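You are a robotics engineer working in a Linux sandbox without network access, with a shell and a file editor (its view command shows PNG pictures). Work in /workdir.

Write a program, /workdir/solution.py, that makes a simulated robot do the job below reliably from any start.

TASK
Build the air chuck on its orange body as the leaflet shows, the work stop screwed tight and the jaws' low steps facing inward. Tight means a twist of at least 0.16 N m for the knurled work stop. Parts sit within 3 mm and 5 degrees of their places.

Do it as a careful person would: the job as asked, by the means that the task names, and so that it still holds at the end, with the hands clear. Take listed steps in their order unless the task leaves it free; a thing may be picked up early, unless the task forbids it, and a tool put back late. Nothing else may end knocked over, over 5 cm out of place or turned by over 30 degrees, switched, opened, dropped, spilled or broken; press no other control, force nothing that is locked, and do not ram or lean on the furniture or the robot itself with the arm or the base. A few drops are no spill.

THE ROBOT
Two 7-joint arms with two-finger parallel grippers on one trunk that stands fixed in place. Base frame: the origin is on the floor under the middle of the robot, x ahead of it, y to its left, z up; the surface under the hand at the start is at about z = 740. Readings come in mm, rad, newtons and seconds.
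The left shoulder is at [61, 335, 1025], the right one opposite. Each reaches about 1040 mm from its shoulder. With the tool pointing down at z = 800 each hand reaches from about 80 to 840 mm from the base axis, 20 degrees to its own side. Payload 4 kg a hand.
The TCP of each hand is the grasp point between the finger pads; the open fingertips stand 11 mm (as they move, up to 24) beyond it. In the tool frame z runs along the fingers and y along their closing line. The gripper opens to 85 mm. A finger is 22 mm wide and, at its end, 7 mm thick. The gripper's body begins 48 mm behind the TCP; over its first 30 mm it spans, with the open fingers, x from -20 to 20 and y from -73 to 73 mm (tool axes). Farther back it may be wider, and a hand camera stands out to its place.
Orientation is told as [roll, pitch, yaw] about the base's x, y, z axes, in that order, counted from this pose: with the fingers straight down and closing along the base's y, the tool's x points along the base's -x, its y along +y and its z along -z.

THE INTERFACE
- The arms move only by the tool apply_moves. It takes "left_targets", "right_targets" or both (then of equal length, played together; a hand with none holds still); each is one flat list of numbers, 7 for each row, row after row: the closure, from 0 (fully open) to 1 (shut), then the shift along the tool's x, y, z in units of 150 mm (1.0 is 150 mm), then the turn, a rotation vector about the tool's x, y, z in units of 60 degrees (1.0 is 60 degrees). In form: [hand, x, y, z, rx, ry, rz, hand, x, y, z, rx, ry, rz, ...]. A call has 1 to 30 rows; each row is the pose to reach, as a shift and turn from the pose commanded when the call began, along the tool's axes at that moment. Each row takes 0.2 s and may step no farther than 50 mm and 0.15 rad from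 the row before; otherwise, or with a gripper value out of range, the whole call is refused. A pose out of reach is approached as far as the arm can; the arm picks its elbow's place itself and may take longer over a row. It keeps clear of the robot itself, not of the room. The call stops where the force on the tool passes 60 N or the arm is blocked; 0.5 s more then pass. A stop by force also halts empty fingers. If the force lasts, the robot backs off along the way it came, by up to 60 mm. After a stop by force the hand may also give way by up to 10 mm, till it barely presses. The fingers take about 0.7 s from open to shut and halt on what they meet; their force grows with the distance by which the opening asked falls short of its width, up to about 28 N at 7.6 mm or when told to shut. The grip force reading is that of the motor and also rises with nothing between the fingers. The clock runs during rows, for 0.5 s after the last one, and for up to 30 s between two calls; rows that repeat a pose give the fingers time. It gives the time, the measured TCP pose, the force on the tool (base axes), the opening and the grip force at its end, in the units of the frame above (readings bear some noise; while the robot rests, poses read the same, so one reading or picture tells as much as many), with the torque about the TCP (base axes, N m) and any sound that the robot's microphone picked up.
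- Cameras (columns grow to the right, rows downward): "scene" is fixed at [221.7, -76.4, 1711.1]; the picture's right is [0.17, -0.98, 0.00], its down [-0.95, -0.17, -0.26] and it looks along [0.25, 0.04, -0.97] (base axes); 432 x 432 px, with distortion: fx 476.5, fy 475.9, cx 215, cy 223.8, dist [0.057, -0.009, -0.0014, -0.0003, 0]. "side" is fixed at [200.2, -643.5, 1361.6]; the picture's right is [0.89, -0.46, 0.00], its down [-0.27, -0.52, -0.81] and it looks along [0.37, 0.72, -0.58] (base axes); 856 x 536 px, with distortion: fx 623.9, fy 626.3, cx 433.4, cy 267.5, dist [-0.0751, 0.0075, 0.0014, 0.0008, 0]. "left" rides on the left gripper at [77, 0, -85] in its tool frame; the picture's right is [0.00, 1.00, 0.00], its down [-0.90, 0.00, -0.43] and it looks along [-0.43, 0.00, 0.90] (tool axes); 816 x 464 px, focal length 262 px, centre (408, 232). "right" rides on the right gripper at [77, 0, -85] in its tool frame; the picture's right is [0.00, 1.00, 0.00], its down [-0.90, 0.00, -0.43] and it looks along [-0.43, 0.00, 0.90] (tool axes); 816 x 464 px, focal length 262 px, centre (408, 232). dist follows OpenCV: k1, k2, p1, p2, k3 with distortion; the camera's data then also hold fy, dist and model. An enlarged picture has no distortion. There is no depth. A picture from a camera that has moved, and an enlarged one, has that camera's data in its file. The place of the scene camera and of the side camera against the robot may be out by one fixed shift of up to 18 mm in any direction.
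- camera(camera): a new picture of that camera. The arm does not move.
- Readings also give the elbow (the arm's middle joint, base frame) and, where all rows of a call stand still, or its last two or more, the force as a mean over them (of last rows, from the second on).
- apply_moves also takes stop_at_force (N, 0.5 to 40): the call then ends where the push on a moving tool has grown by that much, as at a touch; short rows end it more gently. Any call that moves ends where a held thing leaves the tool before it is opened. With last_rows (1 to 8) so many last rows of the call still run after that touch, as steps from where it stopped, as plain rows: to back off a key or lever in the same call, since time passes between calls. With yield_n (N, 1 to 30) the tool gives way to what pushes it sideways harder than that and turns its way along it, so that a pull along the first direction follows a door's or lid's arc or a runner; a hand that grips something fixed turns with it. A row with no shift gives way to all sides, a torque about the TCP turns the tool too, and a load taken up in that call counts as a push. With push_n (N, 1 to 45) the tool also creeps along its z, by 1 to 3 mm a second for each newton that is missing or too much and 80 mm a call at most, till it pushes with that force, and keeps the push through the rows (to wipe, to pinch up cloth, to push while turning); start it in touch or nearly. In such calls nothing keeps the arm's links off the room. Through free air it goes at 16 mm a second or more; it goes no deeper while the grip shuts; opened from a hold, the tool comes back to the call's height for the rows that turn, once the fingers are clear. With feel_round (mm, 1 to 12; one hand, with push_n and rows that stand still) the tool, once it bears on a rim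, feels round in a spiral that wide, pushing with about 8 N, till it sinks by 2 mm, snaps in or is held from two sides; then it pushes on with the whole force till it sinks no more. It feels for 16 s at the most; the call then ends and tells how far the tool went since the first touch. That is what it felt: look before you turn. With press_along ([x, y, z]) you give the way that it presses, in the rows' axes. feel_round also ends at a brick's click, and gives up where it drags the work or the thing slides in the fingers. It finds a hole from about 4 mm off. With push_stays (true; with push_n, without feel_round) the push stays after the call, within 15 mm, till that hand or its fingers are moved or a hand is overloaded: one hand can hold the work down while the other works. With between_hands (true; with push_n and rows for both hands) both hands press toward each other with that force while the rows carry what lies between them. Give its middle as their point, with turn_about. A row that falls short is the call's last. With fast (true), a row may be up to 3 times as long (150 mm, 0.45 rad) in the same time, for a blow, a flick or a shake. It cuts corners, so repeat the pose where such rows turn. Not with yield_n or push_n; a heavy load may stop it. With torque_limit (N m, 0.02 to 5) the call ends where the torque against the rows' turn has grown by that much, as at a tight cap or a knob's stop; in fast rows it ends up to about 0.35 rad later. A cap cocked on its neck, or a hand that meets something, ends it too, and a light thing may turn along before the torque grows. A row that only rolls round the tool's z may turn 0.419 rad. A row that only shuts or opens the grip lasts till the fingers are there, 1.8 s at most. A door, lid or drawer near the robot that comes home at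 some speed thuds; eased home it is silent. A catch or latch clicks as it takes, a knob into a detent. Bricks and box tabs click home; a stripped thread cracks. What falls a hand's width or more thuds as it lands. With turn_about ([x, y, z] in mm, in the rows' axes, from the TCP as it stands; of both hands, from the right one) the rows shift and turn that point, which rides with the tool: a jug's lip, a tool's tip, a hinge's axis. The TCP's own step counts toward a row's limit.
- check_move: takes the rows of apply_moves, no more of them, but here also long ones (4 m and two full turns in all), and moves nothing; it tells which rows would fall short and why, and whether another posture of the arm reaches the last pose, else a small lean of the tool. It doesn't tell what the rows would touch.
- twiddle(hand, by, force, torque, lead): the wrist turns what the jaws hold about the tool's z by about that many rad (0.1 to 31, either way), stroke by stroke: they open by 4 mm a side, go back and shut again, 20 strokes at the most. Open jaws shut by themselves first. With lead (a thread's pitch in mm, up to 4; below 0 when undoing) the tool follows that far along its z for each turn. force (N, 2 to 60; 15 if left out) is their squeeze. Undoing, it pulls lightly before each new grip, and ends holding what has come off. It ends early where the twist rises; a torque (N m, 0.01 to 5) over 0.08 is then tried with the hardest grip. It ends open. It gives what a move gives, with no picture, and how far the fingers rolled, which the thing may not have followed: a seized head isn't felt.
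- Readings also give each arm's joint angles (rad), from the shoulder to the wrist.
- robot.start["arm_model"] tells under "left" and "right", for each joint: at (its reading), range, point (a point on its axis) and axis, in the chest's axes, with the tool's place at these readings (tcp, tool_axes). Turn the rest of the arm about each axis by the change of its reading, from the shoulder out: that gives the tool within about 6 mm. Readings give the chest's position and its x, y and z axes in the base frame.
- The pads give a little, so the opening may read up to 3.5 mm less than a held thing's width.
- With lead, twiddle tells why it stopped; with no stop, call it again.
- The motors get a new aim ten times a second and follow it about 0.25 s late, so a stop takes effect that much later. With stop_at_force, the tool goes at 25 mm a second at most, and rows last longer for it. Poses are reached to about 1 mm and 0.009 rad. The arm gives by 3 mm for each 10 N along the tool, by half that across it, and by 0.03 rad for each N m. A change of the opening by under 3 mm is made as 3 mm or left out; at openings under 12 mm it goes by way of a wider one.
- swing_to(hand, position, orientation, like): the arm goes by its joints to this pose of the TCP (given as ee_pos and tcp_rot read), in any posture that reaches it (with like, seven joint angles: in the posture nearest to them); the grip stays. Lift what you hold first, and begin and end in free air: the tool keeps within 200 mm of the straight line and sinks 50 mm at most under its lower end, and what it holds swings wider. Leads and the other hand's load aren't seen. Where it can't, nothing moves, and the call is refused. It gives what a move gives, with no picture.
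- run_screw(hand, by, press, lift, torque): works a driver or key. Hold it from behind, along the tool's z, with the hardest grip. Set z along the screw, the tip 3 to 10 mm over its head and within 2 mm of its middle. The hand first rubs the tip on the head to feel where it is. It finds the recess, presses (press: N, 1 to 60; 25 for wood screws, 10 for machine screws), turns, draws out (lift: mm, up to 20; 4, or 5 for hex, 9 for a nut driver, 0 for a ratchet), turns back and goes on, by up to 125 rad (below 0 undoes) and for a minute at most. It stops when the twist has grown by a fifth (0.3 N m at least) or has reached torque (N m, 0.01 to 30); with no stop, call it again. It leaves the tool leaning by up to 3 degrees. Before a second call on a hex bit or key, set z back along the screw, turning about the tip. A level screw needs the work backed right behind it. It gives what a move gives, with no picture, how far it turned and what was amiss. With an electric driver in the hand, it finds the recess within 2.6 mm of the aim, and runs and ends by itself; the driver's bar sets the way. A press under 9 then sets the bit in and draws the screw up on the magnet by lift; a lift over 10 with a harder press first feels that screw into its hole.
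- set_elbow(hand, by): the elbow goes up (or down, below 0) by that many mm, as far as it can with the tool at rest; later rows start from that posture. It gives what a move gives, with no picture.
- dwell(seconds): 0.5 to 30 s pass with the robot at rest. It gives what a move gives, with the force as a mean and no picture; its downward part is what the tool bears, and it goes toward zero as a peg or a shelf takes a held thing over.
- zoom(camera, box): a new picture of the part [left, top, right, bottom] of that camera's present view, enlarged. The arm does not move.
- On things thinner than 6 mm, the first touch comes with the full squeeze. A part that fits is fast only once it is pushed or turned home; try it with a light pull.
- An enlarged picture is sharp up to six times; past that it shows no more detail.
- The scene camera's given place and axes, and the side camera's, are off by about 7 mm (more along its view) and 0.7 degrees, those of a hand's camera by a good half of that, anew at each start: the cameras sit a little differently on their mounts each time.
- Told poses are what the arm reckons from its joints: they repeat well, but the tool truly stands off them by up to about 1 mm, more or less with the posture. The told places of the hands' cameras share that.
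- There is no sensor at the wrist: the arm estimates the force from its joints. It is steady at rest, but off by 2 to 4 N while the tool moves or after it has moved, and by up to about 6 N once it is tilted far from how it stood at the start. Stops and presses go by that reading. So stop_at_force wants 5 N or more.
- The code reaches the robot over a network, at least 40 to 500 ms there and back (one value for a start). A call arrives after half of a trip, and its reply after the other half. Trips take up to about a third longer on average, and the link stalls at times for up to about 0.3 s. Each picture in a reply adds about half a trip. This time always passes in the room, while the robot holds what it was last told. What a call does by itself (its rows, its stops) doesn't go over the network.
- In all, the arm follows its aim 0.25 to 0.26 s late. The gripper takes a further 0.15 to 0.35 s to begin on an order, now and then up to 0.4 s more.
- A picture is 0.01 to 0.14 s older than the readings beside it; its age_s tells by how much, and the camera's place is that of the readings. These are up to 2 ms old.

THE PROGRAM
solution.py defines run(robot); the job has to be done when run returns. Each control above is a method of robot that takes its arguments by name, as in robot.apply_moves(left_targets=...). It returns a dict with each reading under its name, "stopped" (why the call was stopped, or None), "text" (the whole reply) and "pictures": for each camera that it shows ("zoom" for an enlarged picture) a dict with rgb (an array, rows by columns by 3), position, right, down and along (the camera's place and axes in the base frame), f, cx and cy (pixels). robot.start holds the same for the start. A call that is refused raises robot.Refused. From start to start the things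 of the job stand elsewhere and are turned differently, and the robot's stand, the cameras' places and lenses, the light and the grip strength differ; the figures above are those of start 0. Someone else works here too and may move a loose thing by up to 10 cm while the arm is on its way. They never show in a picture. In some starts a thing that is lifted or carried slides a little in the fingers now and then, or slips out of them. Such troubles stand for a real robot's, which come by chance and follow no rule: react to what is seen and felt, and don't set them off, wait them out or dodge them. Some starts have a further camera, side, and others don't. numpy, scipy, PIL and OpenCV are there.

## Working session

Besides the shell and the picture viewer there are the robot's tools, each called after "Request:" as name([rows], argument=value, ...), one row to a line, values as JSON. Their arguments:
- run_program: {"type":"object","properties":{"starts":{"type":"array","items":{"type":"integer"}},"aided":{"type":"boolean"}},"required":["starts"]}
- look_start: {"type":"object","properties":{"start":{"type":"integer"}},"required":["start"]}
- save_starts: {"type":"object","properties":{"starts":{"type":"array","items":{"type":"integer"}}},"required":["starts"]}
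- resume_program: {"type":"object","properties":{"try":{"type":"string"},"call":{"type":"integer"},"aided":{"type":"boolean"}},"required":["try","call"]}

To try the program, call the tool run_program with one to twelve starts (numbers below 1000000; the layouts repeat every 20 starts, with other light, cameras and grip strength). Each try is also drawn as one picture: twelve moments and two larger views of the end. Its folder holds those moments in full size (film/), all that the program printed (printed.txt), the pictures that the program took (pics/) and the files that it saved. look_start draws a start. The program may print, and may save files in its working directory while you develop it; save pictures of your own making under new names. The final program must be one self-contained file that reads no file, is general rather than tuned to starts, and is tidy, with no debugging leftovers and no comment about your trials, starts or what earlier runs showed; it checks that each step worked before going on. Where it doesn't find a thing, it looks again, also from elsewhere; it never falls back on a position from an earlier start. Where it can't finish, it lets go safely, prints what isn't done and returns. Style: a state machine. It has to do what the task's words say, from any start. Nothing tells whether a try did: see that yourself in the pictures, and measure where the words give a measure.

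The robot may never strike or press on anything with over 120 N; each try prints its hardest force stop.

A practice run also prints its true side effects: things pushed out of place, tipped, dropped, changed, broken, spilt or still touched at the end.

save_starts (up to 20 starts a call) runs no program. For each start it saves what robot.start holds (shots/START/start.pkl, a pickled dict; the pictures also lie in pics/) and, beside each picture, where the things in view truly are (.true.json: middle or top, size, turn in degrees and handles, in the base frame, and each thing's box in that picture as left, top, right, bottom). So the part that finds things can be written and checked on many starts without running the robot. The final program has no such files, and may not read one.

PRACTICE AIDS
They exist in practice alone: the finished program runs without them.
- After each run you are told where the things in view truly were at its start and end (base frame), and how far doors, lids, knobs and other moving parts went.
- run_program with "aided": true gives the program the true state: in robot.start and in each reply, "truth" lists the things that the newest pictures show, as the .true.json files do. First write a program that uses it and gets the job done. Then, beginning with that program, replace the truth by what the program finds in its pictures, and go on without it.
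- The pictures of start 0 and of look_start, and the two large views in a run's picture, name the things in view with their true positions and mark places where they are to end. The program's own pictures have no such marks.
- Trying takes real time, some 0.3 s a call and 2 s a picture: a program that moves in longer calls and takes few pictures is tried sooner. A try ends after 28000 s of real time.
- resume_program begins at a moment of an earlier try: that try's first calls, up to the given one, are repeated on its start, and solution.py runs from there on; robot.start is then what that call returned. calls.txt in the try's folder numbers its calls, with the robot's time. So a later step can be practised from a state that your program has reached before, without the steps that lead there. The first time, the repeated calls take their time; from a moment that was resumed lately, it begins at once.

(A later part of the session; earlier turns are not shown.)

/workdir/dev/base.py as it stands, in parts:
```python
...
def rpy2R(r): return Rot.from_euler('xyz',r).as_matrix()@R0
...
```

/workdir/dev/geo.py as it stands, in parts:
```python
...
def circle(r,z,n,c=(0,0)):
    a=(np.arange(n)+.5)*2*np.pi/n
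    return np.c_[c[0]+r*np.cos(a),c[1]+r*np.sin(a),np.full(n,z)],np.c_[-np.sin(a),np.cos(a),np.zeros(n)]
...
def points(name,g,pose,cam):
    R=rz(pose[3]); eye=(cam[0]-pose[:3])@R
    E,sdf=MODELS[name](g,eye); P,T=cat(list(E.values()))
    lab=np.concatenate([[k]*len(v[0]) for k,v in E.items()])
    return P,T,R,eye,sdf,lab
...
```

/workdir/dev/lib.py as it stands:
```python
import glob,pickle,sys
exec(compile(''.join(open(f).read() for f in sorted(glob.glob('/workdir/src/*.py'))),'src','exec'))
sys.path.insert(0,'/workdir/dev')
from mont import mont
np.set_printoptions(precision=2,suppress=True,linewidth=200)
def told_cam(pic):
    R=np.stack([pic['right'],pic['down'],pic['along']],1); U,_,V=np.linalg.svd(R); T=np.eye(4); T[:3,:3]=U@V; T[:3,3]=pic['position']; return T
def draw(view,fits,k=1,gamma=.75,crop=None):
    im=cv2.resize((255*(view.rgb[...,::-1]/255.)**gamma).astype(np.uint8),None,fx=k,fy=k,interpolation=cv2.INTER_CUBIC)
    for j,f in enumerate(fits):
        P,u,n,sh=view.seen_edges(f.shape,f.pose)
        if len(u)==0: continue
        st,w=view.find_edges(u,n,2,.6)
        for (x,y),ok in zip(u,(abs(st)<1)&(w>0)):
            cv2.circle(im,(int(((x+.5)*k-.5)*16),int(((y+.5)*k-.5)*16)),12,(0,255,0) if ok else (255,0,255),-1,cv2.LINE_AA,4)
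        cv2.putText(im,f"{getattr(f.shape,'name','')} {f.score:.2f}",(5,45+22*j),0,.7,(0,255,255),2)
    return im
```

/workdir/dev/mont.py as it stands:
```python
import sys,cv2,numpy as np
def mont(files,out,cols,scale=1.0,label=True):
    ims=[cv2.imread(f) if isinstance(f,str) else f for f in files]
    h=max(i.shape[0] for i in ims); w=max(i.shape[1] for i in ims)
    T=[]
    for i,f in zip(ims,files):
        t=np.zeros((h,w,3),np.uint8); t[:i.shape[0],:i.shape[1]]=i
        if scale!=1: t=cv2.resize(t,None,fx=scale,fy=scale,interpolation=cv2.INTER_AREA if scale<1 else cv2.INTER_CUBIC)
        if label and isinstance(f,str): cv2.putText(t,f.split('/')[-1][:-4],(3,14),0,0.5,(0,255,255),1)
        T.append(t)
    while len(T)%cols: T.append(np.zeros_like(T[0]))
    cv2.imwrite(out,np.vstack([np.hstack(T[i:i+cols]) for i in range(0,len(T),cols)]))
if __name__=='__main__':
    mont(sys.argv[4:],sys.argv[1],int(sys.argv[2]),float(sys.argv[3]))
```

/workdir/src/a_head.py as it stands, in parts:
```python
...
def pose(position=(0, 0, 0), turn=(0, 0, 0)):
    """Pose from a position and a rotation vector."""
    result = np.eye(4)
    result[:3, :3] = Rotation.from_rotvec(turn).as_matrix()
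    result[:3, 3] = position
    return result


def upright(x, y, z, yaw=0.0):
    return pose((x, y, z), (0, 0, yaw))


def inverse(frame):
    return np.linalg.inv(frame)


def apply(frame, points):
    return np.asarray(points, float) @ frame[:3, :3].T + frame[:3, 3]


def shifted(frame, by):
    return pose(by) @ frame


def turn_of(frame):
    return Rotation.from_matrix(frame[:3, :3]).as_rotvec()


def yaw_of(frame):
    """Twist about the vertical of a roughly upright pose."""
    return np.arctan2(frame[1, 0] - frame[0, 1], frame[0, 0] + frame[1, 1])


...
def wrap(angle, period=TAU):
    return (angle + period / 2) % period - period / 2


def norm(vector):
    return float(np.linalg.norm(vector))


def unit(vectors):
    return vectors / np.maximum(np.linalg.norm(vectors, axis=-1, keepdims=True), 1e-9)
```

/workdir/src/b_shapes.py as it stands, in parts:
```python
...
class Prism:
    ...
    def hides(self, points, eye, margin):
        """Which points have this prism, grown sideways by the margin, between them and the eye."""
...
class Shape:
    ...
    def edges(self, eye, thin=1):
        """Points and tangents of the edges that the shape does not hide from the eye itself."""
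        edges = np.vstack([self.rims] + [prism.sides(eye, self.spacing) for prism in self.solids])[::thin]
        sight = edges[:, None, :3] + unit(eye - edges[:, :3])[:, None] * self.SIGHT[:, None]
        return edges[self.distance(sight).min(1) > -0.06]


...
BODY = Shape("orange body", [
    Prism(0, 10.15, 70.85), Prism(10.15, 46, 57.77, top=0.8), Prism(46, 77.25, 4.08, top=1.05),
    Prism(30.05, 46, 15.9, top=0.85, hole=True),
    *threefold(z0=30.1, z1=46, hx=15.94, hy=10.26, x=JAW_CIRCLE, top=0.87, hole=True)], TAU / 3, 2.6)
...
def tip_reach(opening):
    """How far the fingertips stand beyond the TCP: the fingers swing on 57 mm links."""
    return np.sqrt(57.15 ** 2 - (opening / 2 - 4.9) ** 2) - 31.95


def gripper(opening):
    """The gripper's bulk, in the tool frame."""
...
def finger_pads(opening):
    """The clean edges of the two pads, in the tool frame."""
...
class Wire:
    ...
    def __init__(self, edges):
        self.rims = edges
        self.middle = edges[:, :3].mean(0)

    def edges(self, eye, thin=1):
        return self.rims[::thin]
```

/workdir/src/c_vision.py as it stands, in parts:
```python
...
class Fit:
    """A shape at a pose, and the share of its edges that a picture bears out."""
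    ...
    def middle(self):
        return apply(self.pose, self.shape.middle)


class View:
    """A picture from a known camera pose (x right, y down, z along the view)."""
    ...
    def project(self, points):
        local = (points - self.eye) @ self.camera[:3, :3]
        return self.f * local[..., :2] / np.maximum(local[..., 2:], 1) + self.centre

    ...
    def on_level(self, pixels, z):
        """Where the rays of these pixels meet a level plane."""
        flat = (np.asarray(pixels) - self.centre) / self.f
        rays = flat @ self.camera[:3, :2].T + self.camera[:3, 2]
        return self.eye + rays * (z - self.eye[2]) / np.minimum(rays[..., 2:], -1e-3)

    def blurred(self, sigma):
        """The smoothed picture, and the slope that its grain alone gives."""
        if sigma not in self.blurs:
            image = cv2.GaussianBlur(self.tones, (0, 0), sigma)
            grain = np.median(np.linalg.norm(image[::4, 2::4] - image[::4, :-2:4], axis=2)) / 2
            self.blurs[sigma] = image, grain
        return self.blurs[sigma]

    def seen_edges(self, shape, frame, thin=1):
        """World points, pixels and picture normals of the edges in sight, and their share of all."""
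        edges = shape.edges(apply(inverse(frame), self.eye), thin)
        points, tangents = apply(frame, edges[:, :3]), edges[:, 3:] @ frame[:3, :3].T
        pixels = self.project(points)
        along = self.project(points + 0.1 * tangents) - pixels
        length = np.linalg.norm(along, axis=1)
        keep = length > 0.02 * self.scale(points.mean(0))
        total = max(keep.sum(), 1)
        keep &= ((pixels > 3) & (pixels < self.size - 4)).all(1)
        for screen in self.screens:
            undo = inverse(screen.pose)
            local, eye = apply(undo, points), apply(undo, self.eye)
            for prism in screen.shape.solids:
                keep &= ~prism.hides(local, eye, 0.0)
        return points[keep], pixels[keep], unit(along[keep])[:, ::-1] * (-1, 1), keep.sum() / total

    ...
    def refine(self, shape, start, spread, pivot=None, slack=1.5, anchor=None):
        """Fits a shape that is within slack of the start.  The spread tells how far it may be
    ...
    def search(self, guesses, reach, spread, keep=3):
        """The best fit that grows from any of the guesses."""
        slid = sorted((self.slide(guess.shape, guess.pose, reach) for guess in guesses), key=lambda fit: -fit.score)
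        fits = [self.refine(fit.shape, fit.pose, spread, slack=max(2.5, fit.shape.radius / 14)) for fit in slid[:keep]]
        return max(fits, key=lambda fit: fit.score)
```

```bash
cd /workdir && cat > dev/t6.py <<'E'
from lib import *
from base import rpy2R
L=pickle.load(open('runs/005_start0/log.pkl','rb')); x,idx=pickle.load(open('tmp/ba2.pkl','rb'))
NOM=np.eye(4); NOM[:3,:3]=np.array([[0,1,0],[-.9021,0,-.4315],[-.4315,0,.9021]]).T; NOM[:3,3]=(76.8,0,-85.3)
def tool(l):
    T=pose(l['pos']); T[:3,:3]=told_cam(l['zoom'])[:3,:3]@NOM[:3,:3].T; return T
ims=[]
for l in L:
    d=x[idx[l['hand']]]; M=NOM@pose(d[3:],d[:3]); T=tool(l)
    if l['name']=='body':
        v=View(l['zoom'],T@M,[Fit(gripper(85),T)]); p=x[idx['pbody']]
        f=v.refine(BODY,upright(p[0],p[1],p[2],p[3]),[.05,.05,.05,5,5,5],slack=2.5)
        print(l['hand'],np.round(l['rot'],1),'%.2f'%f.score,f.pose[:3,3],turn_of(f.pose)*1000)
    if l['name']=='fingers' and l['w']>5:
        v=View(l['zoom'],T@M); w=finger_pads(l['w']-.2)
        f=v.refine(w,T,[.001,.001,.001,5,5,5],slack=1.5)
        print('pads',l['hand'],l['w'],'%.2f'%f.score,(inverse(T)@f.pose)[:3,3]); ims.append(draw(v,[f],gamma=.5))
mont([ims[i] for i in (1,2,5,6)],'tmp/m.png',2,1)
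E
python3 dev/t6.py
```

```text
left [0.  0.2 0. ] 0.92 [536.06  30.09 740.67] [-2.3  -0.84  0.66]
left [ 0.  -0.5  0. ] 0.92 [535.74  29.71 740.86] [-2.91 -1.    0.34]
left [-0.  0. -0.] 0.95 [536.    29.85 740.83] [-2.28 -1.19  0.3 ]
left [-0.  -0.3  0.9] 0.92 [535.35  29.78 740.56] [-2.72  0.86  0.08]
left [-0.   0.   1.6] 0.92 [535.48  29.84 740.69] [-2.16 -0.34  0.72]
left [ 0.  -0.3  2.4] 0.93 [535.41  29.97 740.66] [-3.32 -1.4   0.12]
left [-0.  -0.   3.1] 0.94 [535.74  29.49 740.86] [-3.32 -0.73  0.56]
left [ 0.   0.  -2.3] 0.95 [535.97  29.42 740.9 ] [-3.49 -0.58  0.51]
left [ 0.   0.  -1.6] 0.94 [535.88  29.35 740.76] [-3.6  -0.56 -0.41]
pads left 85.2 0.97 [-0.12  0.07  0.39]
pads left 51.2 0.93 [-0.02  0.09 -0.14]
pads left 25.2 0.98 [ 0.24  0.11 -0.56]
pads left 17.2 0.92 [ 0.3   0.12 -0.88]
right [0.  0.2 0. ] 0.93 [534.62  31.05 740.47] [-0.96  0.73  0.48]
right [ 0.  -0.4 -0. ] 0.92 [534.39  30.79 740.35] [-0.83  0.19  0.89]
right [-0.  0.  0.] 0.96 [534.53  31.02 740.25] [-0.44 -1.06  0.41]
right [ 0.  -0.3 -0.9] 0.93 [534.62  30.7  740.06] [-1.09  0.02  0.23]
right [ 0.  -0.  -1.6] 0.96 [534.61  30.56 740.27] [-1.08  0.04  0.24]
right [-0.  -0.3 -2.3] 0.94 [534.43  30.96 740.25] [ 0.11  0.18 -0.55]
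right [0.  0.  3.1] 0.95 [534.57  30.63 740.31] [-0.94  0.23  0.48]
right [0.  0.  2.3] 0.95 [534.72  30.72 740.17] [-0.73  0.11  0.01]
right [0.  0.  1.6] 0.94 [534.53  30.78 740.21] [-0.36  0.17  0.27]
pads right 85.2 0.98 [-0.23  0.11  0.34]
pads right 51.2 1.00 [-0.17  0.11 -0.16]
pads right 25.2 0.99 [-0.04  0.11 -0.5 ]
pads right 17.2 0.99 [-0.03  0.11 -0.64]
```

View /workdir/tmp/m.png

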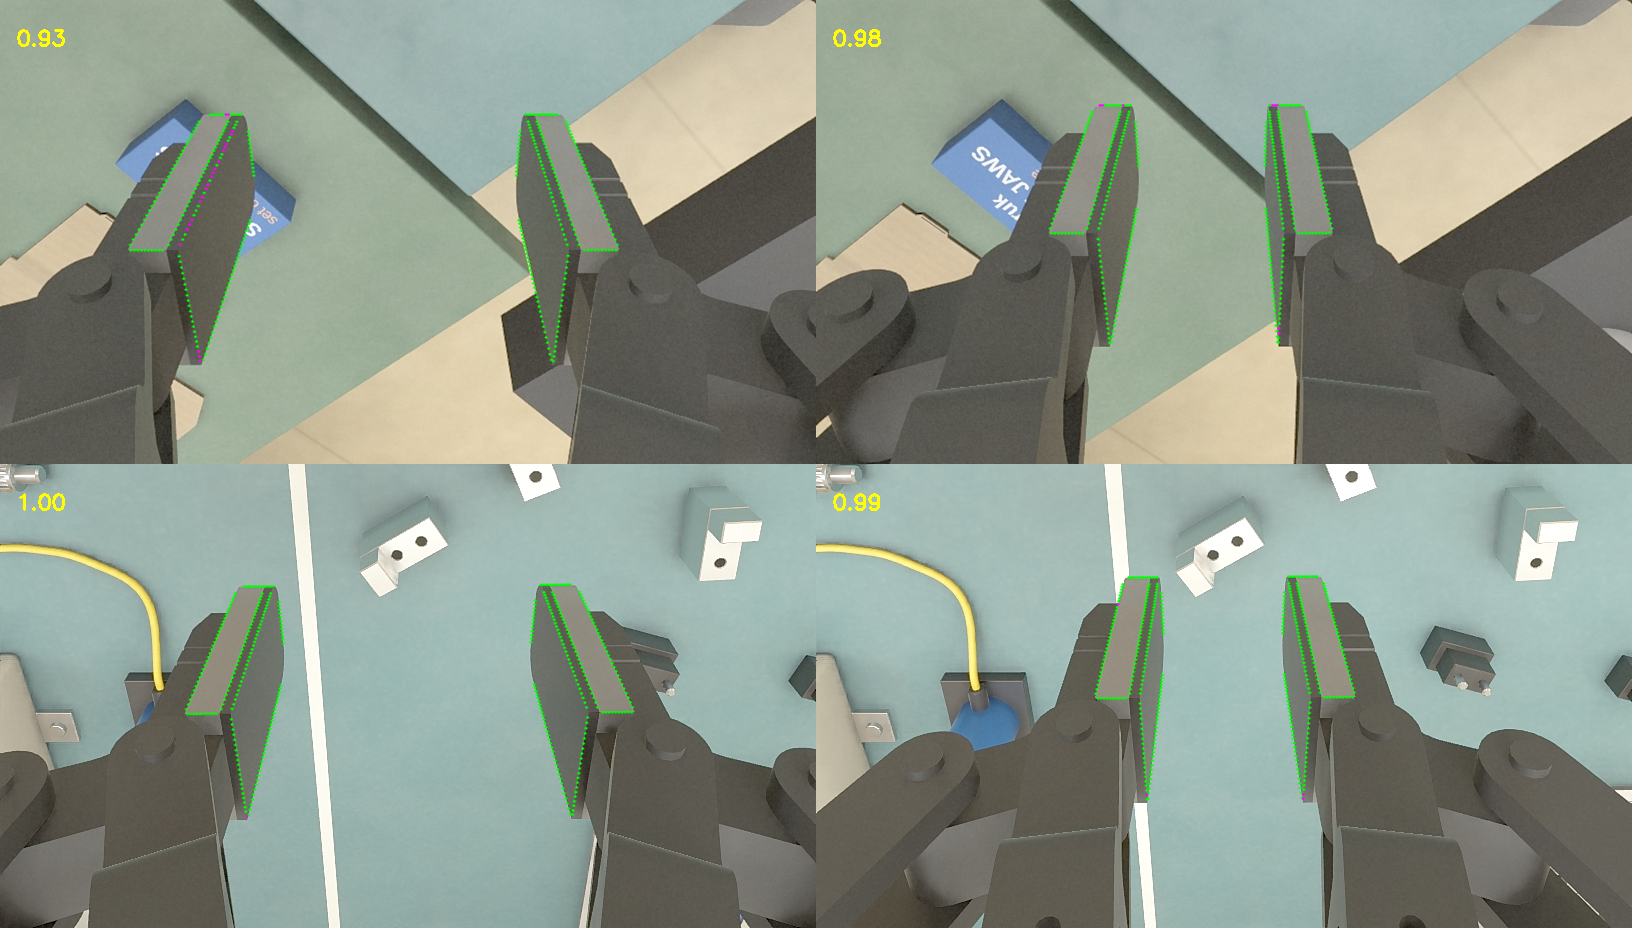

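```bash
cd /workdir && python3 - <<'E'
s=open('src/b_shapes.py').read()
s=s.replace("(opening / 2 - 4.9) ** 2) - 31.95","(opening / 2 - 6) ** 2) - 32.6")
s=s.replace('''        self.middle = edges[:, :3].mean(0)
''','''        self.middle, self.radius = edges[:, :3].mean(0), 20
''')
open('src/b_shapes.py','w').write(s)
s=open('src/c_vision.py').read()
s=s.replace('''        for screen in self.screens:
            undo = inverse(screen.pose)
            local, eye = apply(undo, points), apply(undo, self.eye)
            for prism in screen.shape.solids:
                keep &= ~prism.hides(local, eye, 0.0)
''','''        keep &= ~self.hidden(points, self.screens)
''').replace("keep &= ((pixels > 3) & (pixels < self.size - 4)).all(1)\n        keep &= ~self.hidden(points, self.screens)","keep &= self.inside(pixels) & ~self.hidden(points, self.screens)")
s=s.replace('''    def blurred(self, sigma):''','''    def inside(self, pixels):
        return ((pixels > 3) & (pixels < self.size - 4)).all(-1)

    def hidden(self, points, screens, margin=0.0):
        """Which points lie behind any of the screens."""
        result = np.zeros(len(points), bool)
        for screen in screens:
            undo = inverse(screen.pose)
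            local, eye = apply(undo, points), apply(undo, self.eye)
            for prism in screen.shape.solids:
                result |= prism.hides(local, eye, margin)
        return result

    def blurred(self, sigma):''')
s=s.rstrip('\n')+'''


class TableMap:
    """A view redrawn from straight above."""
    CELL = 2.5
    XS, YS = np.arange(150, 920, CELL), np.arange(-620, 620, CELL)

    def __init__(self, view, table, height):
        self.view = view
        self.points = np.stack(np.meshgrid(self.XS, self.YS, table + height, indexing="ij"), -1)[:, :, 0]
        pixels = view.project(self.points).astype(np.float32)
        self.feet = view.on_level(pixels, table)
        self.seen = view.inside(pixels) & (unit(view.eye - self.points)[..., 2] > 0.6)
        self.seen &= ~self.behind(view.screens, self.seen, 3)
        self.tones = np.log(cv2.remap(view.rgb, pixels[..., 0], pixels[..., 1], cv2.INTER_LINEAR) + np.float32(12))

    def behind(self, screens, cells, margin):
        result = np.zeros_like(cells)
        result[cells] = self.view.hidden(self.feet[cells], screens, margin)
        return result

    def depth(self, cells):
        """How far each cell lies within the marked ones."""
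        return self.CELL * cv2.distanceTransform(cells.astype(np.uint8), cv2.DIST_L2, 5)

    def cores(self, cells, least):
        """The middles and radii of the marked blots, the widest first."""
        depth, found = cv2.GaussianBlur(self.depth(cells), (0, 0), 0.8), []
        while depth.max() > least:
            cell = np.unravel_index(depth.argmax(), depth.shape)
            found.append((self.points[cell], float(depth[cell])))
            depth[np.linalg.norm(self.points - self.points[cell], axis=2) < depth[cell] + 14] = 0
        return found

    def orange_spots(self):
        red, green, blue = np.moveaxis(self.tones, 2, 0)
        return self.cores(self.seen & (red - blue > 0.45) & (red - green > 0.05), 28)

    def bare(self, middle):
        """The cells that have the colour of the table round that point."""
        def like(colour, hue, shade):
            difference = self.tones - colour
            brightness = difference.mean(2)
            return (np.linalg.norm(difference - brightness[..., None], axis=2) < hue) & (abs(brightness) < shade)

        near = self.seen & (np.linalg.norm(self.points - middle, axis=2) < 260) & (self.points[..., 0] < middle[0] + 90)
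        if not near.any():
            return near
        likely = (self.seen & like(np.median(self.tones[near], axis=0), 0.2, 0.6)).astype(np.float32)
        local = cv2.blur(self.tones * likely[..., None], (25, 25)) / (cv2.blur(likely, (25, 25))[..., None] + 1e-6)
        return (likely > 0) & like(local, 0.09, 0.25)

    def loose_spots(self, middle, known):
        """The blots on the table that are neither large nor a known thing."""
        bare = self.bare(middle)
        _, patches, figures, _ = cv2.connectedComponentsWithStats(bare.astype(np.uint8), connectivity=4)
        table = bare & (figures[:, cv2.CC_STAT_AREA] * self.CELL ** 2 > 1500)[patches]
        cells = self.seen & ~table
        explained = self.behind(known, cells, 4)
        cells &= ~explained & (self.depth(self.depth(~table & ~explained) < 68) > 72)
        return self.cores(cells, 6.3)
'''
open('src/c_vision.py','w').write(s)
E
cat > dev/t7.py <<'E'
from lib import *
from base import rpy2R
import json,time
ims=[];tot=miss=fp=0
for n in range(20):
    d=pickle.load(open(f'shots/{n}/start.pkl','rb'))
    th={}
    for f in glob.glob(f'shots/{n}/pics/*.true.json'):
        for t in json.load(open(f))['things']:
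            if any(k in t['name'] for k in ('master','stepped','chuck piston','chuck cover','work stop')): th[tuple(t['centre'])]=t
    for h in ('left','right'):
        pic=d['pictures'][h]; T=pose(d[h+'_ee_pos']); T[:3,:3]=rpy2R(d[h+'_tcp_rot'])
        t0=time.time()
        v=View(pic,told_cam(pic)); pads=finger_pads(85); ray=unit(apply(T,pads.middle)-v.eye)
        f=v.search([Fit(pads,shifted(T,ray*k)) for k in (-12,-6,0,6,12)],12,[.001,.001,.001,10,10,10],keep=3)
        v=View(pic,T@inverse(f.pose)@told_cam(pic),[Fit(gripper(85),T)])
        m=TableMap(v,740,40); sp=m.orange_spots()
        fs=[v.search([Fit(BODY,upright(*p[:2],740,a)) for a in np.arange(0,BODY.period,.2)],30,[.005,.005,.3,20,20,10]) for p,r in sp[:4]]
        print(n,h,'pads %.2f'%f.score,(inverse(T)@f.pose)[:3,3],[(round(r),'%.2f'%b.score,b.pose[:3,3],round(np.degrees(wrap(yaw_of(b.pose),TAU/3)))) for b,(p,r) in zip(fs,sp)],'%.1fs'%(time.time()-t0))
        if not fs: continue
        b=max(fs,key=lambda f:f.score)
        m=TableMap(v,740,15); sp=m.loose_spots(b.middle,[b])
        im=np.clip(np.exp(m.tones)-12,0,255).astype(np.uint8)[...,::-1].copy(); im[~m.seen]//=4; bare=m.bare(b.middle); im[bare]=im[bare]//2+np.uint8([0,60,0])
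        cell=lambda p:(int((p[1]-m.YS[0])/m.CELL),int((p[0]-m.XS[0])/m.CELL))
        for p,r in sp: cv2.circle(im,cell(p),int(r/m.CELL)+2,(255,0,255),1)
        for c,t in th.items():
            x,y=cell(c)
            if not m.seen[y-6:y+7,x-6:x+7].all(): continue
            e=min([norm(p[:2]-c[:2]) for p,r in sp]+[99]); tot+=1
            if e>18: miss+=1; cv2.drawMarker(im,(x,y),(0,0,255),0,20,1); print('   miss',t['name'],c,round(e))
        fp+=sum(min(norm(p[:2]-c[:2]) for c in th)>30 for p,r in sp)
        ims.append(im[::-1,::-1].copy())
print(tot,miss,fp)
mont(ims[:20],'tmp/m.png',4,1); mont(ims[20:],'tmp/m2.png',4,1)
E
python3 dev/t7.py
```

```text
0 left pads 0.99 [ 6.88 -4.99 -5.6 ] [(37, '0.96', array([535.78,  30.39, 743.81]), 0)] 0.6s
0 right pads 0.99 [ 0.41 -0.05  0.88] [(47, '0.96', array([532.99,  28.79, 741.  ]), 0)] 0.6s
1 left pads 0.81 [ 6.41 -0.32 -3.21] [(51, '0.20', array([398.02, 603.29, 738.3 ]), 1), (45, '0.85', array([532.8 ,  32.1 , 742.19]), 0), (30, '0.18', array([562.63, 632.72, 742.69]), -25)] 1.1s
1 right pads 0.86 [-2.75 -4.64  1.67] [(40, '0.93', array([531.65,  28.5 , 742.59]), 0)] 0.6s
2 left pads 0.98 [ 3.02  5.29 -7.2 ] [(49, '0.82', array([585.54, -16.92, 742.13]), 0)] 0.5s
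   miss stepped top jaw (700.0, -61.0, 760.0) 99
2 right pads 0.92 [-1.67 -1.36  7.5 ] [(37, '0.94', array([581.23, -21.38, 741.33]), 0)] 0.5s
3 left pads 0.85 [-2.98 -0.68 -0.55] [(38, '0.90', array([531.85,  32.91, 742.96]), 0)] 0.5s
3 right pads 0.91 [-5.9   1.59  5.51] [(50, '0.95', array([535.57,  27.77, 743.79]), 0)] 0.5s
4 left pads 0.96 [ 2.81 -0.48 -8.77] [] 0.1s
4 right pads 0.91 [ 4.72  2.54 -9.26] [(54, '0.85', array([483.96,  28.  , 743.1 ]), 0)] 0.5s
5 left pads 0.96 [-2.56  2.7  -1.64] [] 0.1s
5 right pads 0.97 [ 1.42 -2.83 -2.75] [(51, '0.92', array([ 582.72, -121.57,  742.38]), 0)] 0.5s
6 left pads 0.95 [ 4.99 -1.91 -7.17] [(40, '0.88', array([584.81, -63.99, 741.93]), 1)] 0.5s
6 right pads 0.98 [-2.21 -1.4   0.4 ] [] 0.1s
7 left pads 0.98 [-0.1  -4.39  0.14] [(48, '0.92', array([533.84,  30.72, 744.37]), 0)] 0.5s
   miss stepped top jaw (548.0, -94.0, 760.0) 23
7 right pads 0.96 [-2.86  1.3   2.41] [(34, '0.89', array([531.54,  28.44, 743.05]), 0)] 0.5s
8 left pads 0.97 [-3.91 -1.47  7.44] [(42, '0.87', array([483.19,  81.51, 742.63]), 0)] 0.5s
   miss stepped top jaw (403.0, -119.0, 760.0) 19
8 right pads 0.92 [-2.34  3.07 -0.06] [(30, '0.97', array([486.16,  79.12, 743.15]), -1)] 0.5s
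9 left pads 0.98 [ 1.78  1.56 -4.12] [(49, '0.23', array([393.77, 484.59, 737.57]), -4), (40, '0.89', array([534.82, -67.54, 742.82]), 0), (34, '0.22', array([450.12, 575.12, 735.44]), -5), (34, '0.19', array([560.35, 542.97, 738.91]), 57)] 1.2s
9 right pads 0.88 [ 2.71 -2.92  0.48] [(50, '0.87', array([533.29, -74.63, 739.82]), 0)] 0.4s
10 left pads 0.99 [-5.62  1.36  3.99] [(48, '0.27', array([398.29, 662.16, 728.72]), 56), (39, '0.23', array([ 253.82, -234.07,  736.97]), -32), (39, '0.18', array([ 254.36, -118.92,  742.4 ]), 29), (39, '0.18', array([ 254.24, -119.67,  741.59]), 29)] 1.3s
10 right pads 0.92 [ 1.44  3.23 -5.7 ] [(45, '0.93', array([531.49,  75.37, 741.17]), 0)] 0.5s
11 left pads 0.98 [-1.51  1.8  -0.25] [(43, '0.96', array([584.11,  30.34, 742.13]), 0)] 0.4s
11 right pads 0.94 [-0.42  2.   -2.46] [] 0.1s
12 left pads 0.91 [ 1.86  2.09 -4.23] [(40, '0.93', array([533.9 , -18.89, 742.7 ]), 0)] 0.5s
12 right pads 0.59 [0.51 3.51 3.29] [(29, '0.82', array([532.87, -23.58, 740.35]), 0)] 0.5s
13 left pads 0.96 [ 1.04 -0.26 -2.04] [(50, '0.18', array([499.65, 619.93, 737.42]), -32), (49, '0.21', array([446.46, 503.41, 745.57]), -42), (47, '0.95', array([583.17, -19.05, 745.45]), 0), (44, '0.18', array([393.52, 637.12, 728.82]), 45)] 1.1s
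   miss stepped top jaw (705.0, -222.0, 760.0) 25
13 right pads 0.84 [ 0.33  0.89 -1.57] [(30, '0.84', array([583.89, -21.36, 744.51]), 0)] 0.4s
14 left pads 0.98 [ 1.1  -0.95  2.82] [(38, '0.94', array([532.64,  82.73, 742.16]), 0)] 0.4s
14 right pads 0.86 [ 0.73  0.88 -5.58] [(46, '0.94', array([536.7 ,  78.05, 743.39]), 0)] 0.4s
15 left pads 0.98 [ 4.13 -1.67 -3.1 ] [(44, '0.21', array([396.54, 480.41, 737.73]), -29), (38, '0.94', array([533.82, -18.1 , 742.33]), 0)] 0.7s
15 right pads 0.97 [ 6.02  4.11 -2.16] [(46, '0.91', array([532.98, -22.45, 742.39]), 0)] 0.4s
16 left pads 0.98 [ 3.94  5.11 -0.46] [(31, '0.93', array([532.66,  82.97, 740.64]), 0)] 0.4s
16 right pads 0.85 [-1.85  0.7   0.92] [(43, '0.88', array([534.59,  78.12, 743.81]), 0)] 0.4s
   miss chuck cover (623.0, 293.0, 752.0) 38
17 left pads 0.98 [0.5  0.8  0.05] [(30, '0.92', array([535.29,  30.65, 744.09]), 0)] 0.4s
   miss stepped top jaw (432.0, -190.0, 760.0) 18
17 right pads 0.88 [ 2.63  1.38 -3.5 ] [(43, '0.82', array([534.89,  27.3 , 742.99]), -1)] 0.5s
18 left pads 0.96 [-0.76 -0.62 -5.8 ] [(41, '0.85', array([535.18, -67.63, 745.04]), 0)] 0.5s
   miss chuck cover (581.0, 115.0, 752.0) 34
18 right pads 0.89 [-1.97 -0.62  1.78] [(41, '0.92', array([534.07, -73.16, 741.02]), 0)] 0.4s
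19 left pads 0.93 [ 4.3   1.03 -4.4 ] [(45, '0.85', array([630.96,  29.63, 740.34]), -1)] 0.4s
19 right pads 0.70 [  4.82   3.71 -10.4 ] [] 0.1s
268 7 564
```

View /workdir/tmp/m.png

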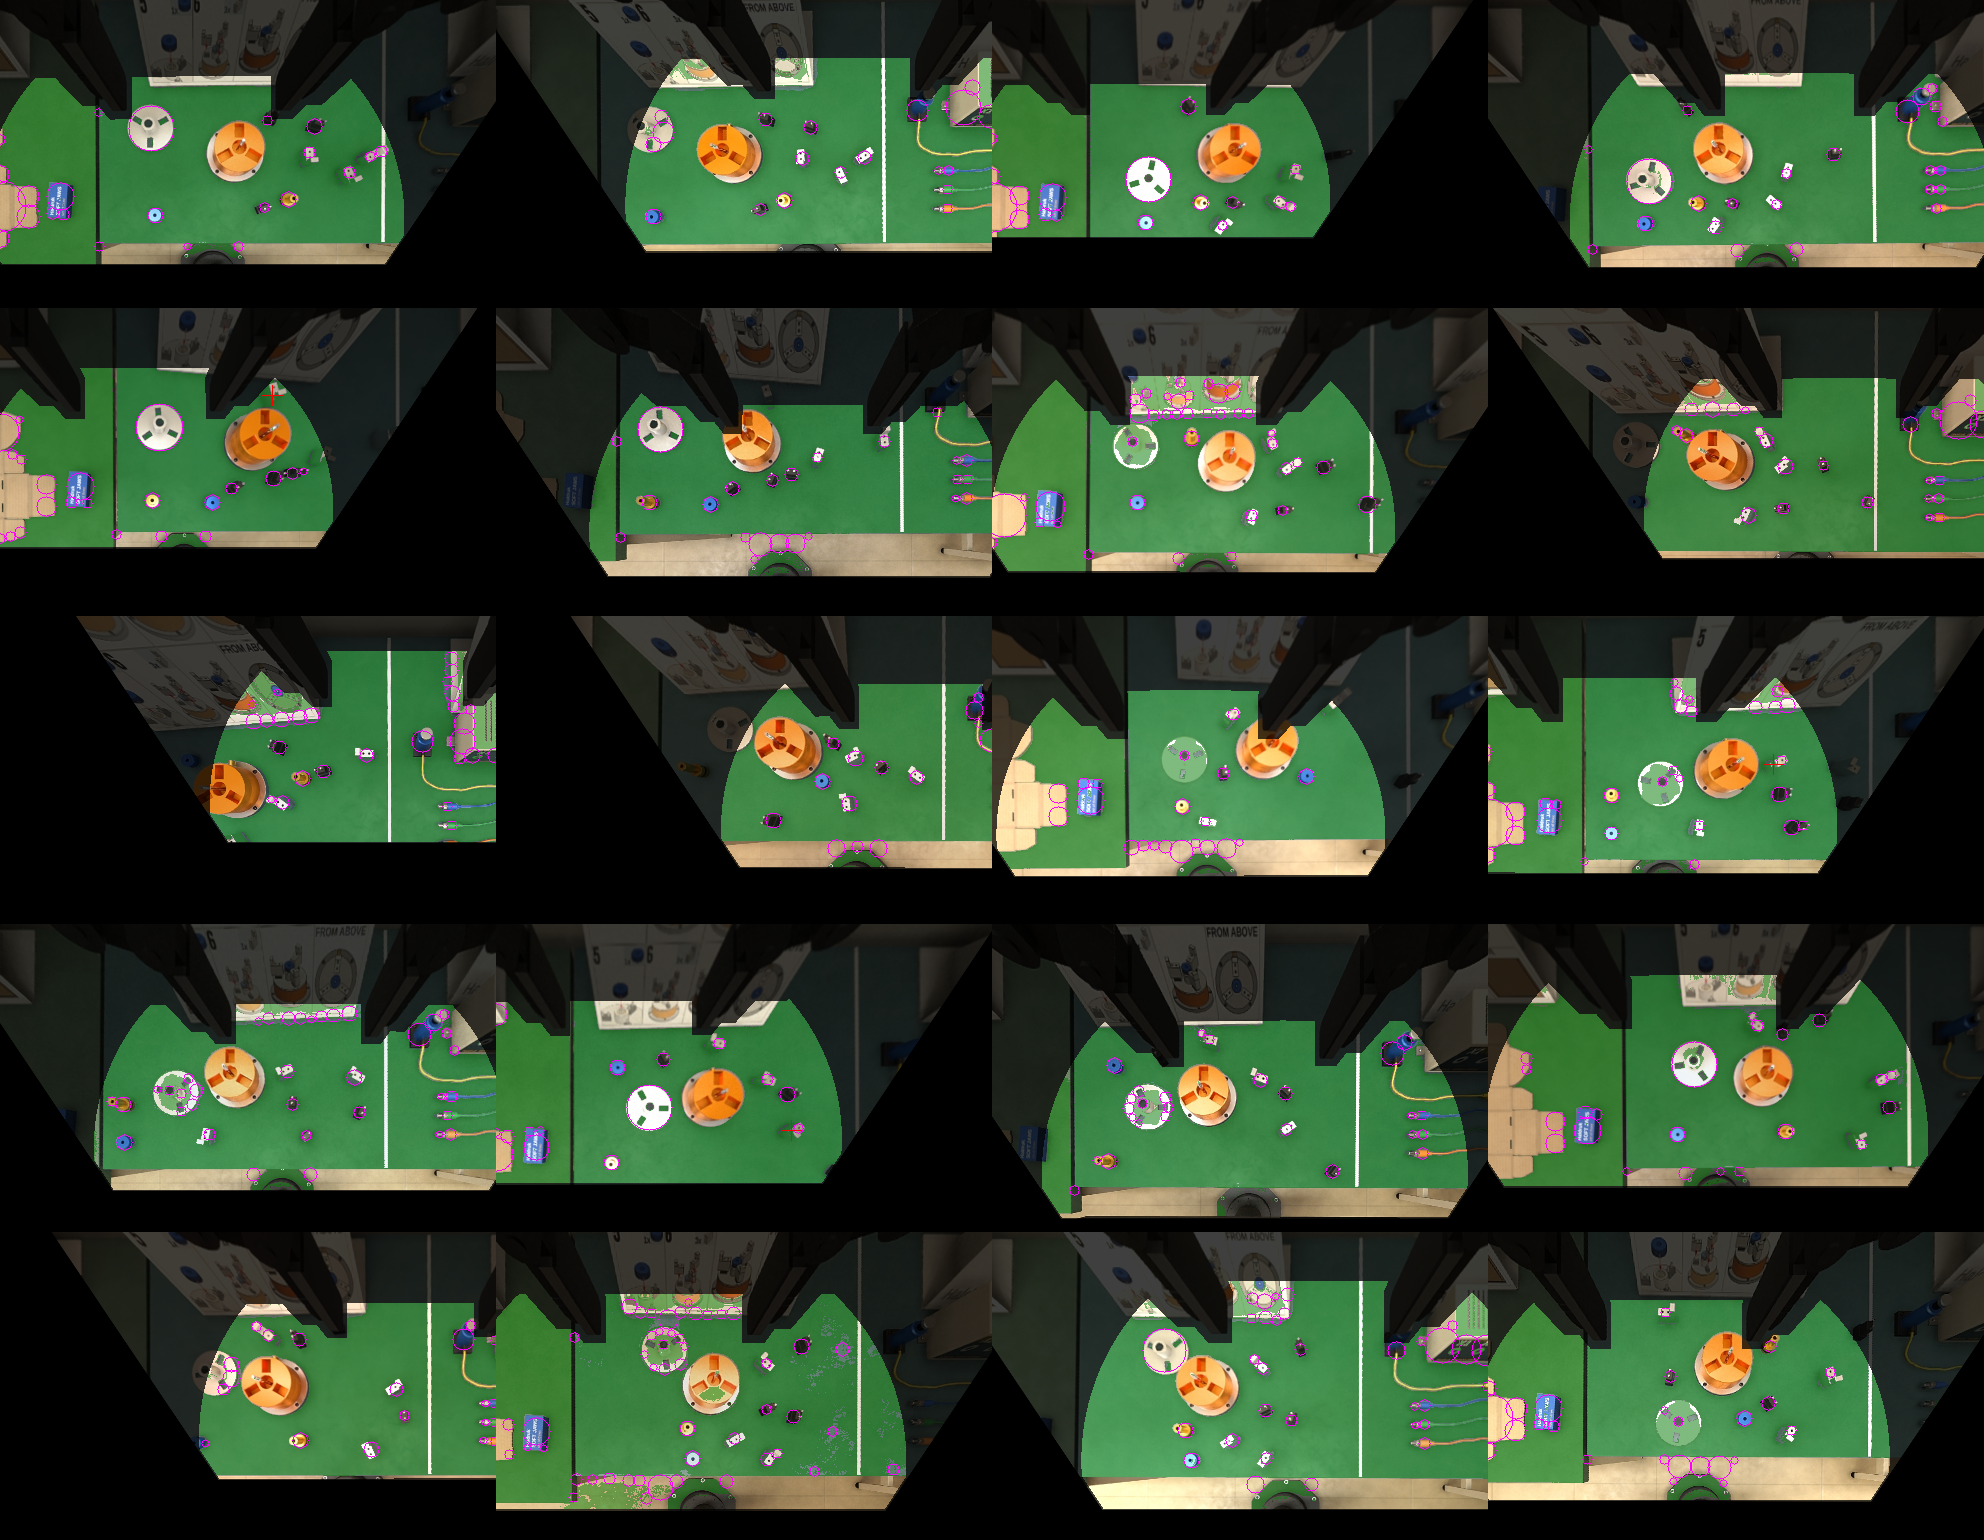

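```bash
cd /workdir && python3 - <<'E'
s=open('src/c_vision.py').read()
i=s.index("    def bare(self, middle):")
s=s[:i]+'''    def patches(self, cells, least):
        """The connected patches of the marked cells that are at least that large."""
        _, labels, figures, _ = cv2.connectedComponentsWithStats(cells.astype(np.uint8), connectivity=4)
        areas = figures[1:, cv2.CC_STAT_AREA] * self.CELL ** 2
        return [labels == label + 1 for label in np.flatnonzero(areas > least)]

    def bare(self, middle):
        """The bare table: wide, smooth patches of the colour that is commonest round the middle."""
        def alike(difference, hue, shade):
            brightness = difference.mean(-1, keepdims=True)
            return (np.linalg.norm(difference - brightness, axis=-1) < hue) & (abs(brightness[..., 0]) < shade)

        tones = cv2.GaussianBlur(self.tones, (0, 0), 0.8)
        slope = np.linalg.norm(cv2.morphologyEx(tones, cv2.MORPH_GRADIENT, np.ones((3, 3))), axis=2)
        smooth = self.patches(self.seen & (slope < 0.06 + 2 * np.median(slope[self.seen])), 3000)
        near = np.linalg.norm(self.points - middle, axis=2) < 300
        if not smooth:
            return np.zeros_like(near)
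        colour = np.median(tones[max(smooth, key=lambda patch: (patch & near).sum())], axis=0)
        core = np.any([patch for patch in smooth if alike(np.median(tones[patch], axis=0) - colour, 0.13, 0.35)], axis=0)
        weight = core.astype(np.float32)
        local = cv2.blur(tones * weight[..., None], (25, 25)) / (cv2.blur(weight, (25, 25))[..., None] + 1e-6)
        return np.any(self.patches(core | self.seen & alike(self.tones - local, 0.09, 0.25), 1500), axis=0)

    def loose_spots(self, middle, known):
        """The blots on the bare table that are neither large nor a known thing."""
        bare = self.bare(middle)
        explained = self.behind(known, ~bare, 4)
        other = ~bare & ~explained
        cells = self.seen & other & (self.depth(self.depth(other) < 68) > 72)
        spots = []
        for point, radius in self.cores(cells, 6.3):
            ring = self.seen & (abs(np.linalg.norm(self.points - point, axis=2) - radius - 16) < 4)
            if (~other[ring]).sum() > 0.5 * ring.sum():
                spots.append((point, radius))
        return spots
'''
open('src/c_vision.py','w').write(s)
E
python3 dev/t7.py | grep -v pads
```

```text
   miss stepped top jaw (700.0, -61.0, 760.0) 99
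   miss stepped top jaw (403.0, -119.0, 760.0) 19
   miss chuck piston (425.0, 141.0, 759.0) 99
   miss chuck cover (629.0, 199.0, 752.0) 99
   miss master jaw (456.0, -129.0, 759.0) 99
   miss stepped top jaw (396.0, 25.0, 760.0) 99
   miss master jaw (475.0, -62.0, 759.0) 99
   miss stepped top jaw (583.0, -51.0, 760.0) 99
   miss master jaw (635.0, -149.0, 759.0) 99
   miss stepped top jaw (353.0, -64.0, 760.0) 99
   miss knurled work stop (349.0, 126.0, 747.0) 99
   miss chuck cover (452.0, 157.0, 752.0) 99
   miss stepped top jaw (705.0, -222.0, 760.0) 25
   miss chuck cover (623.0, 293.0, 752.0) 99
   miss stepped top jaw (432.0, -190.0, 760.0) 18
268 15 171
```

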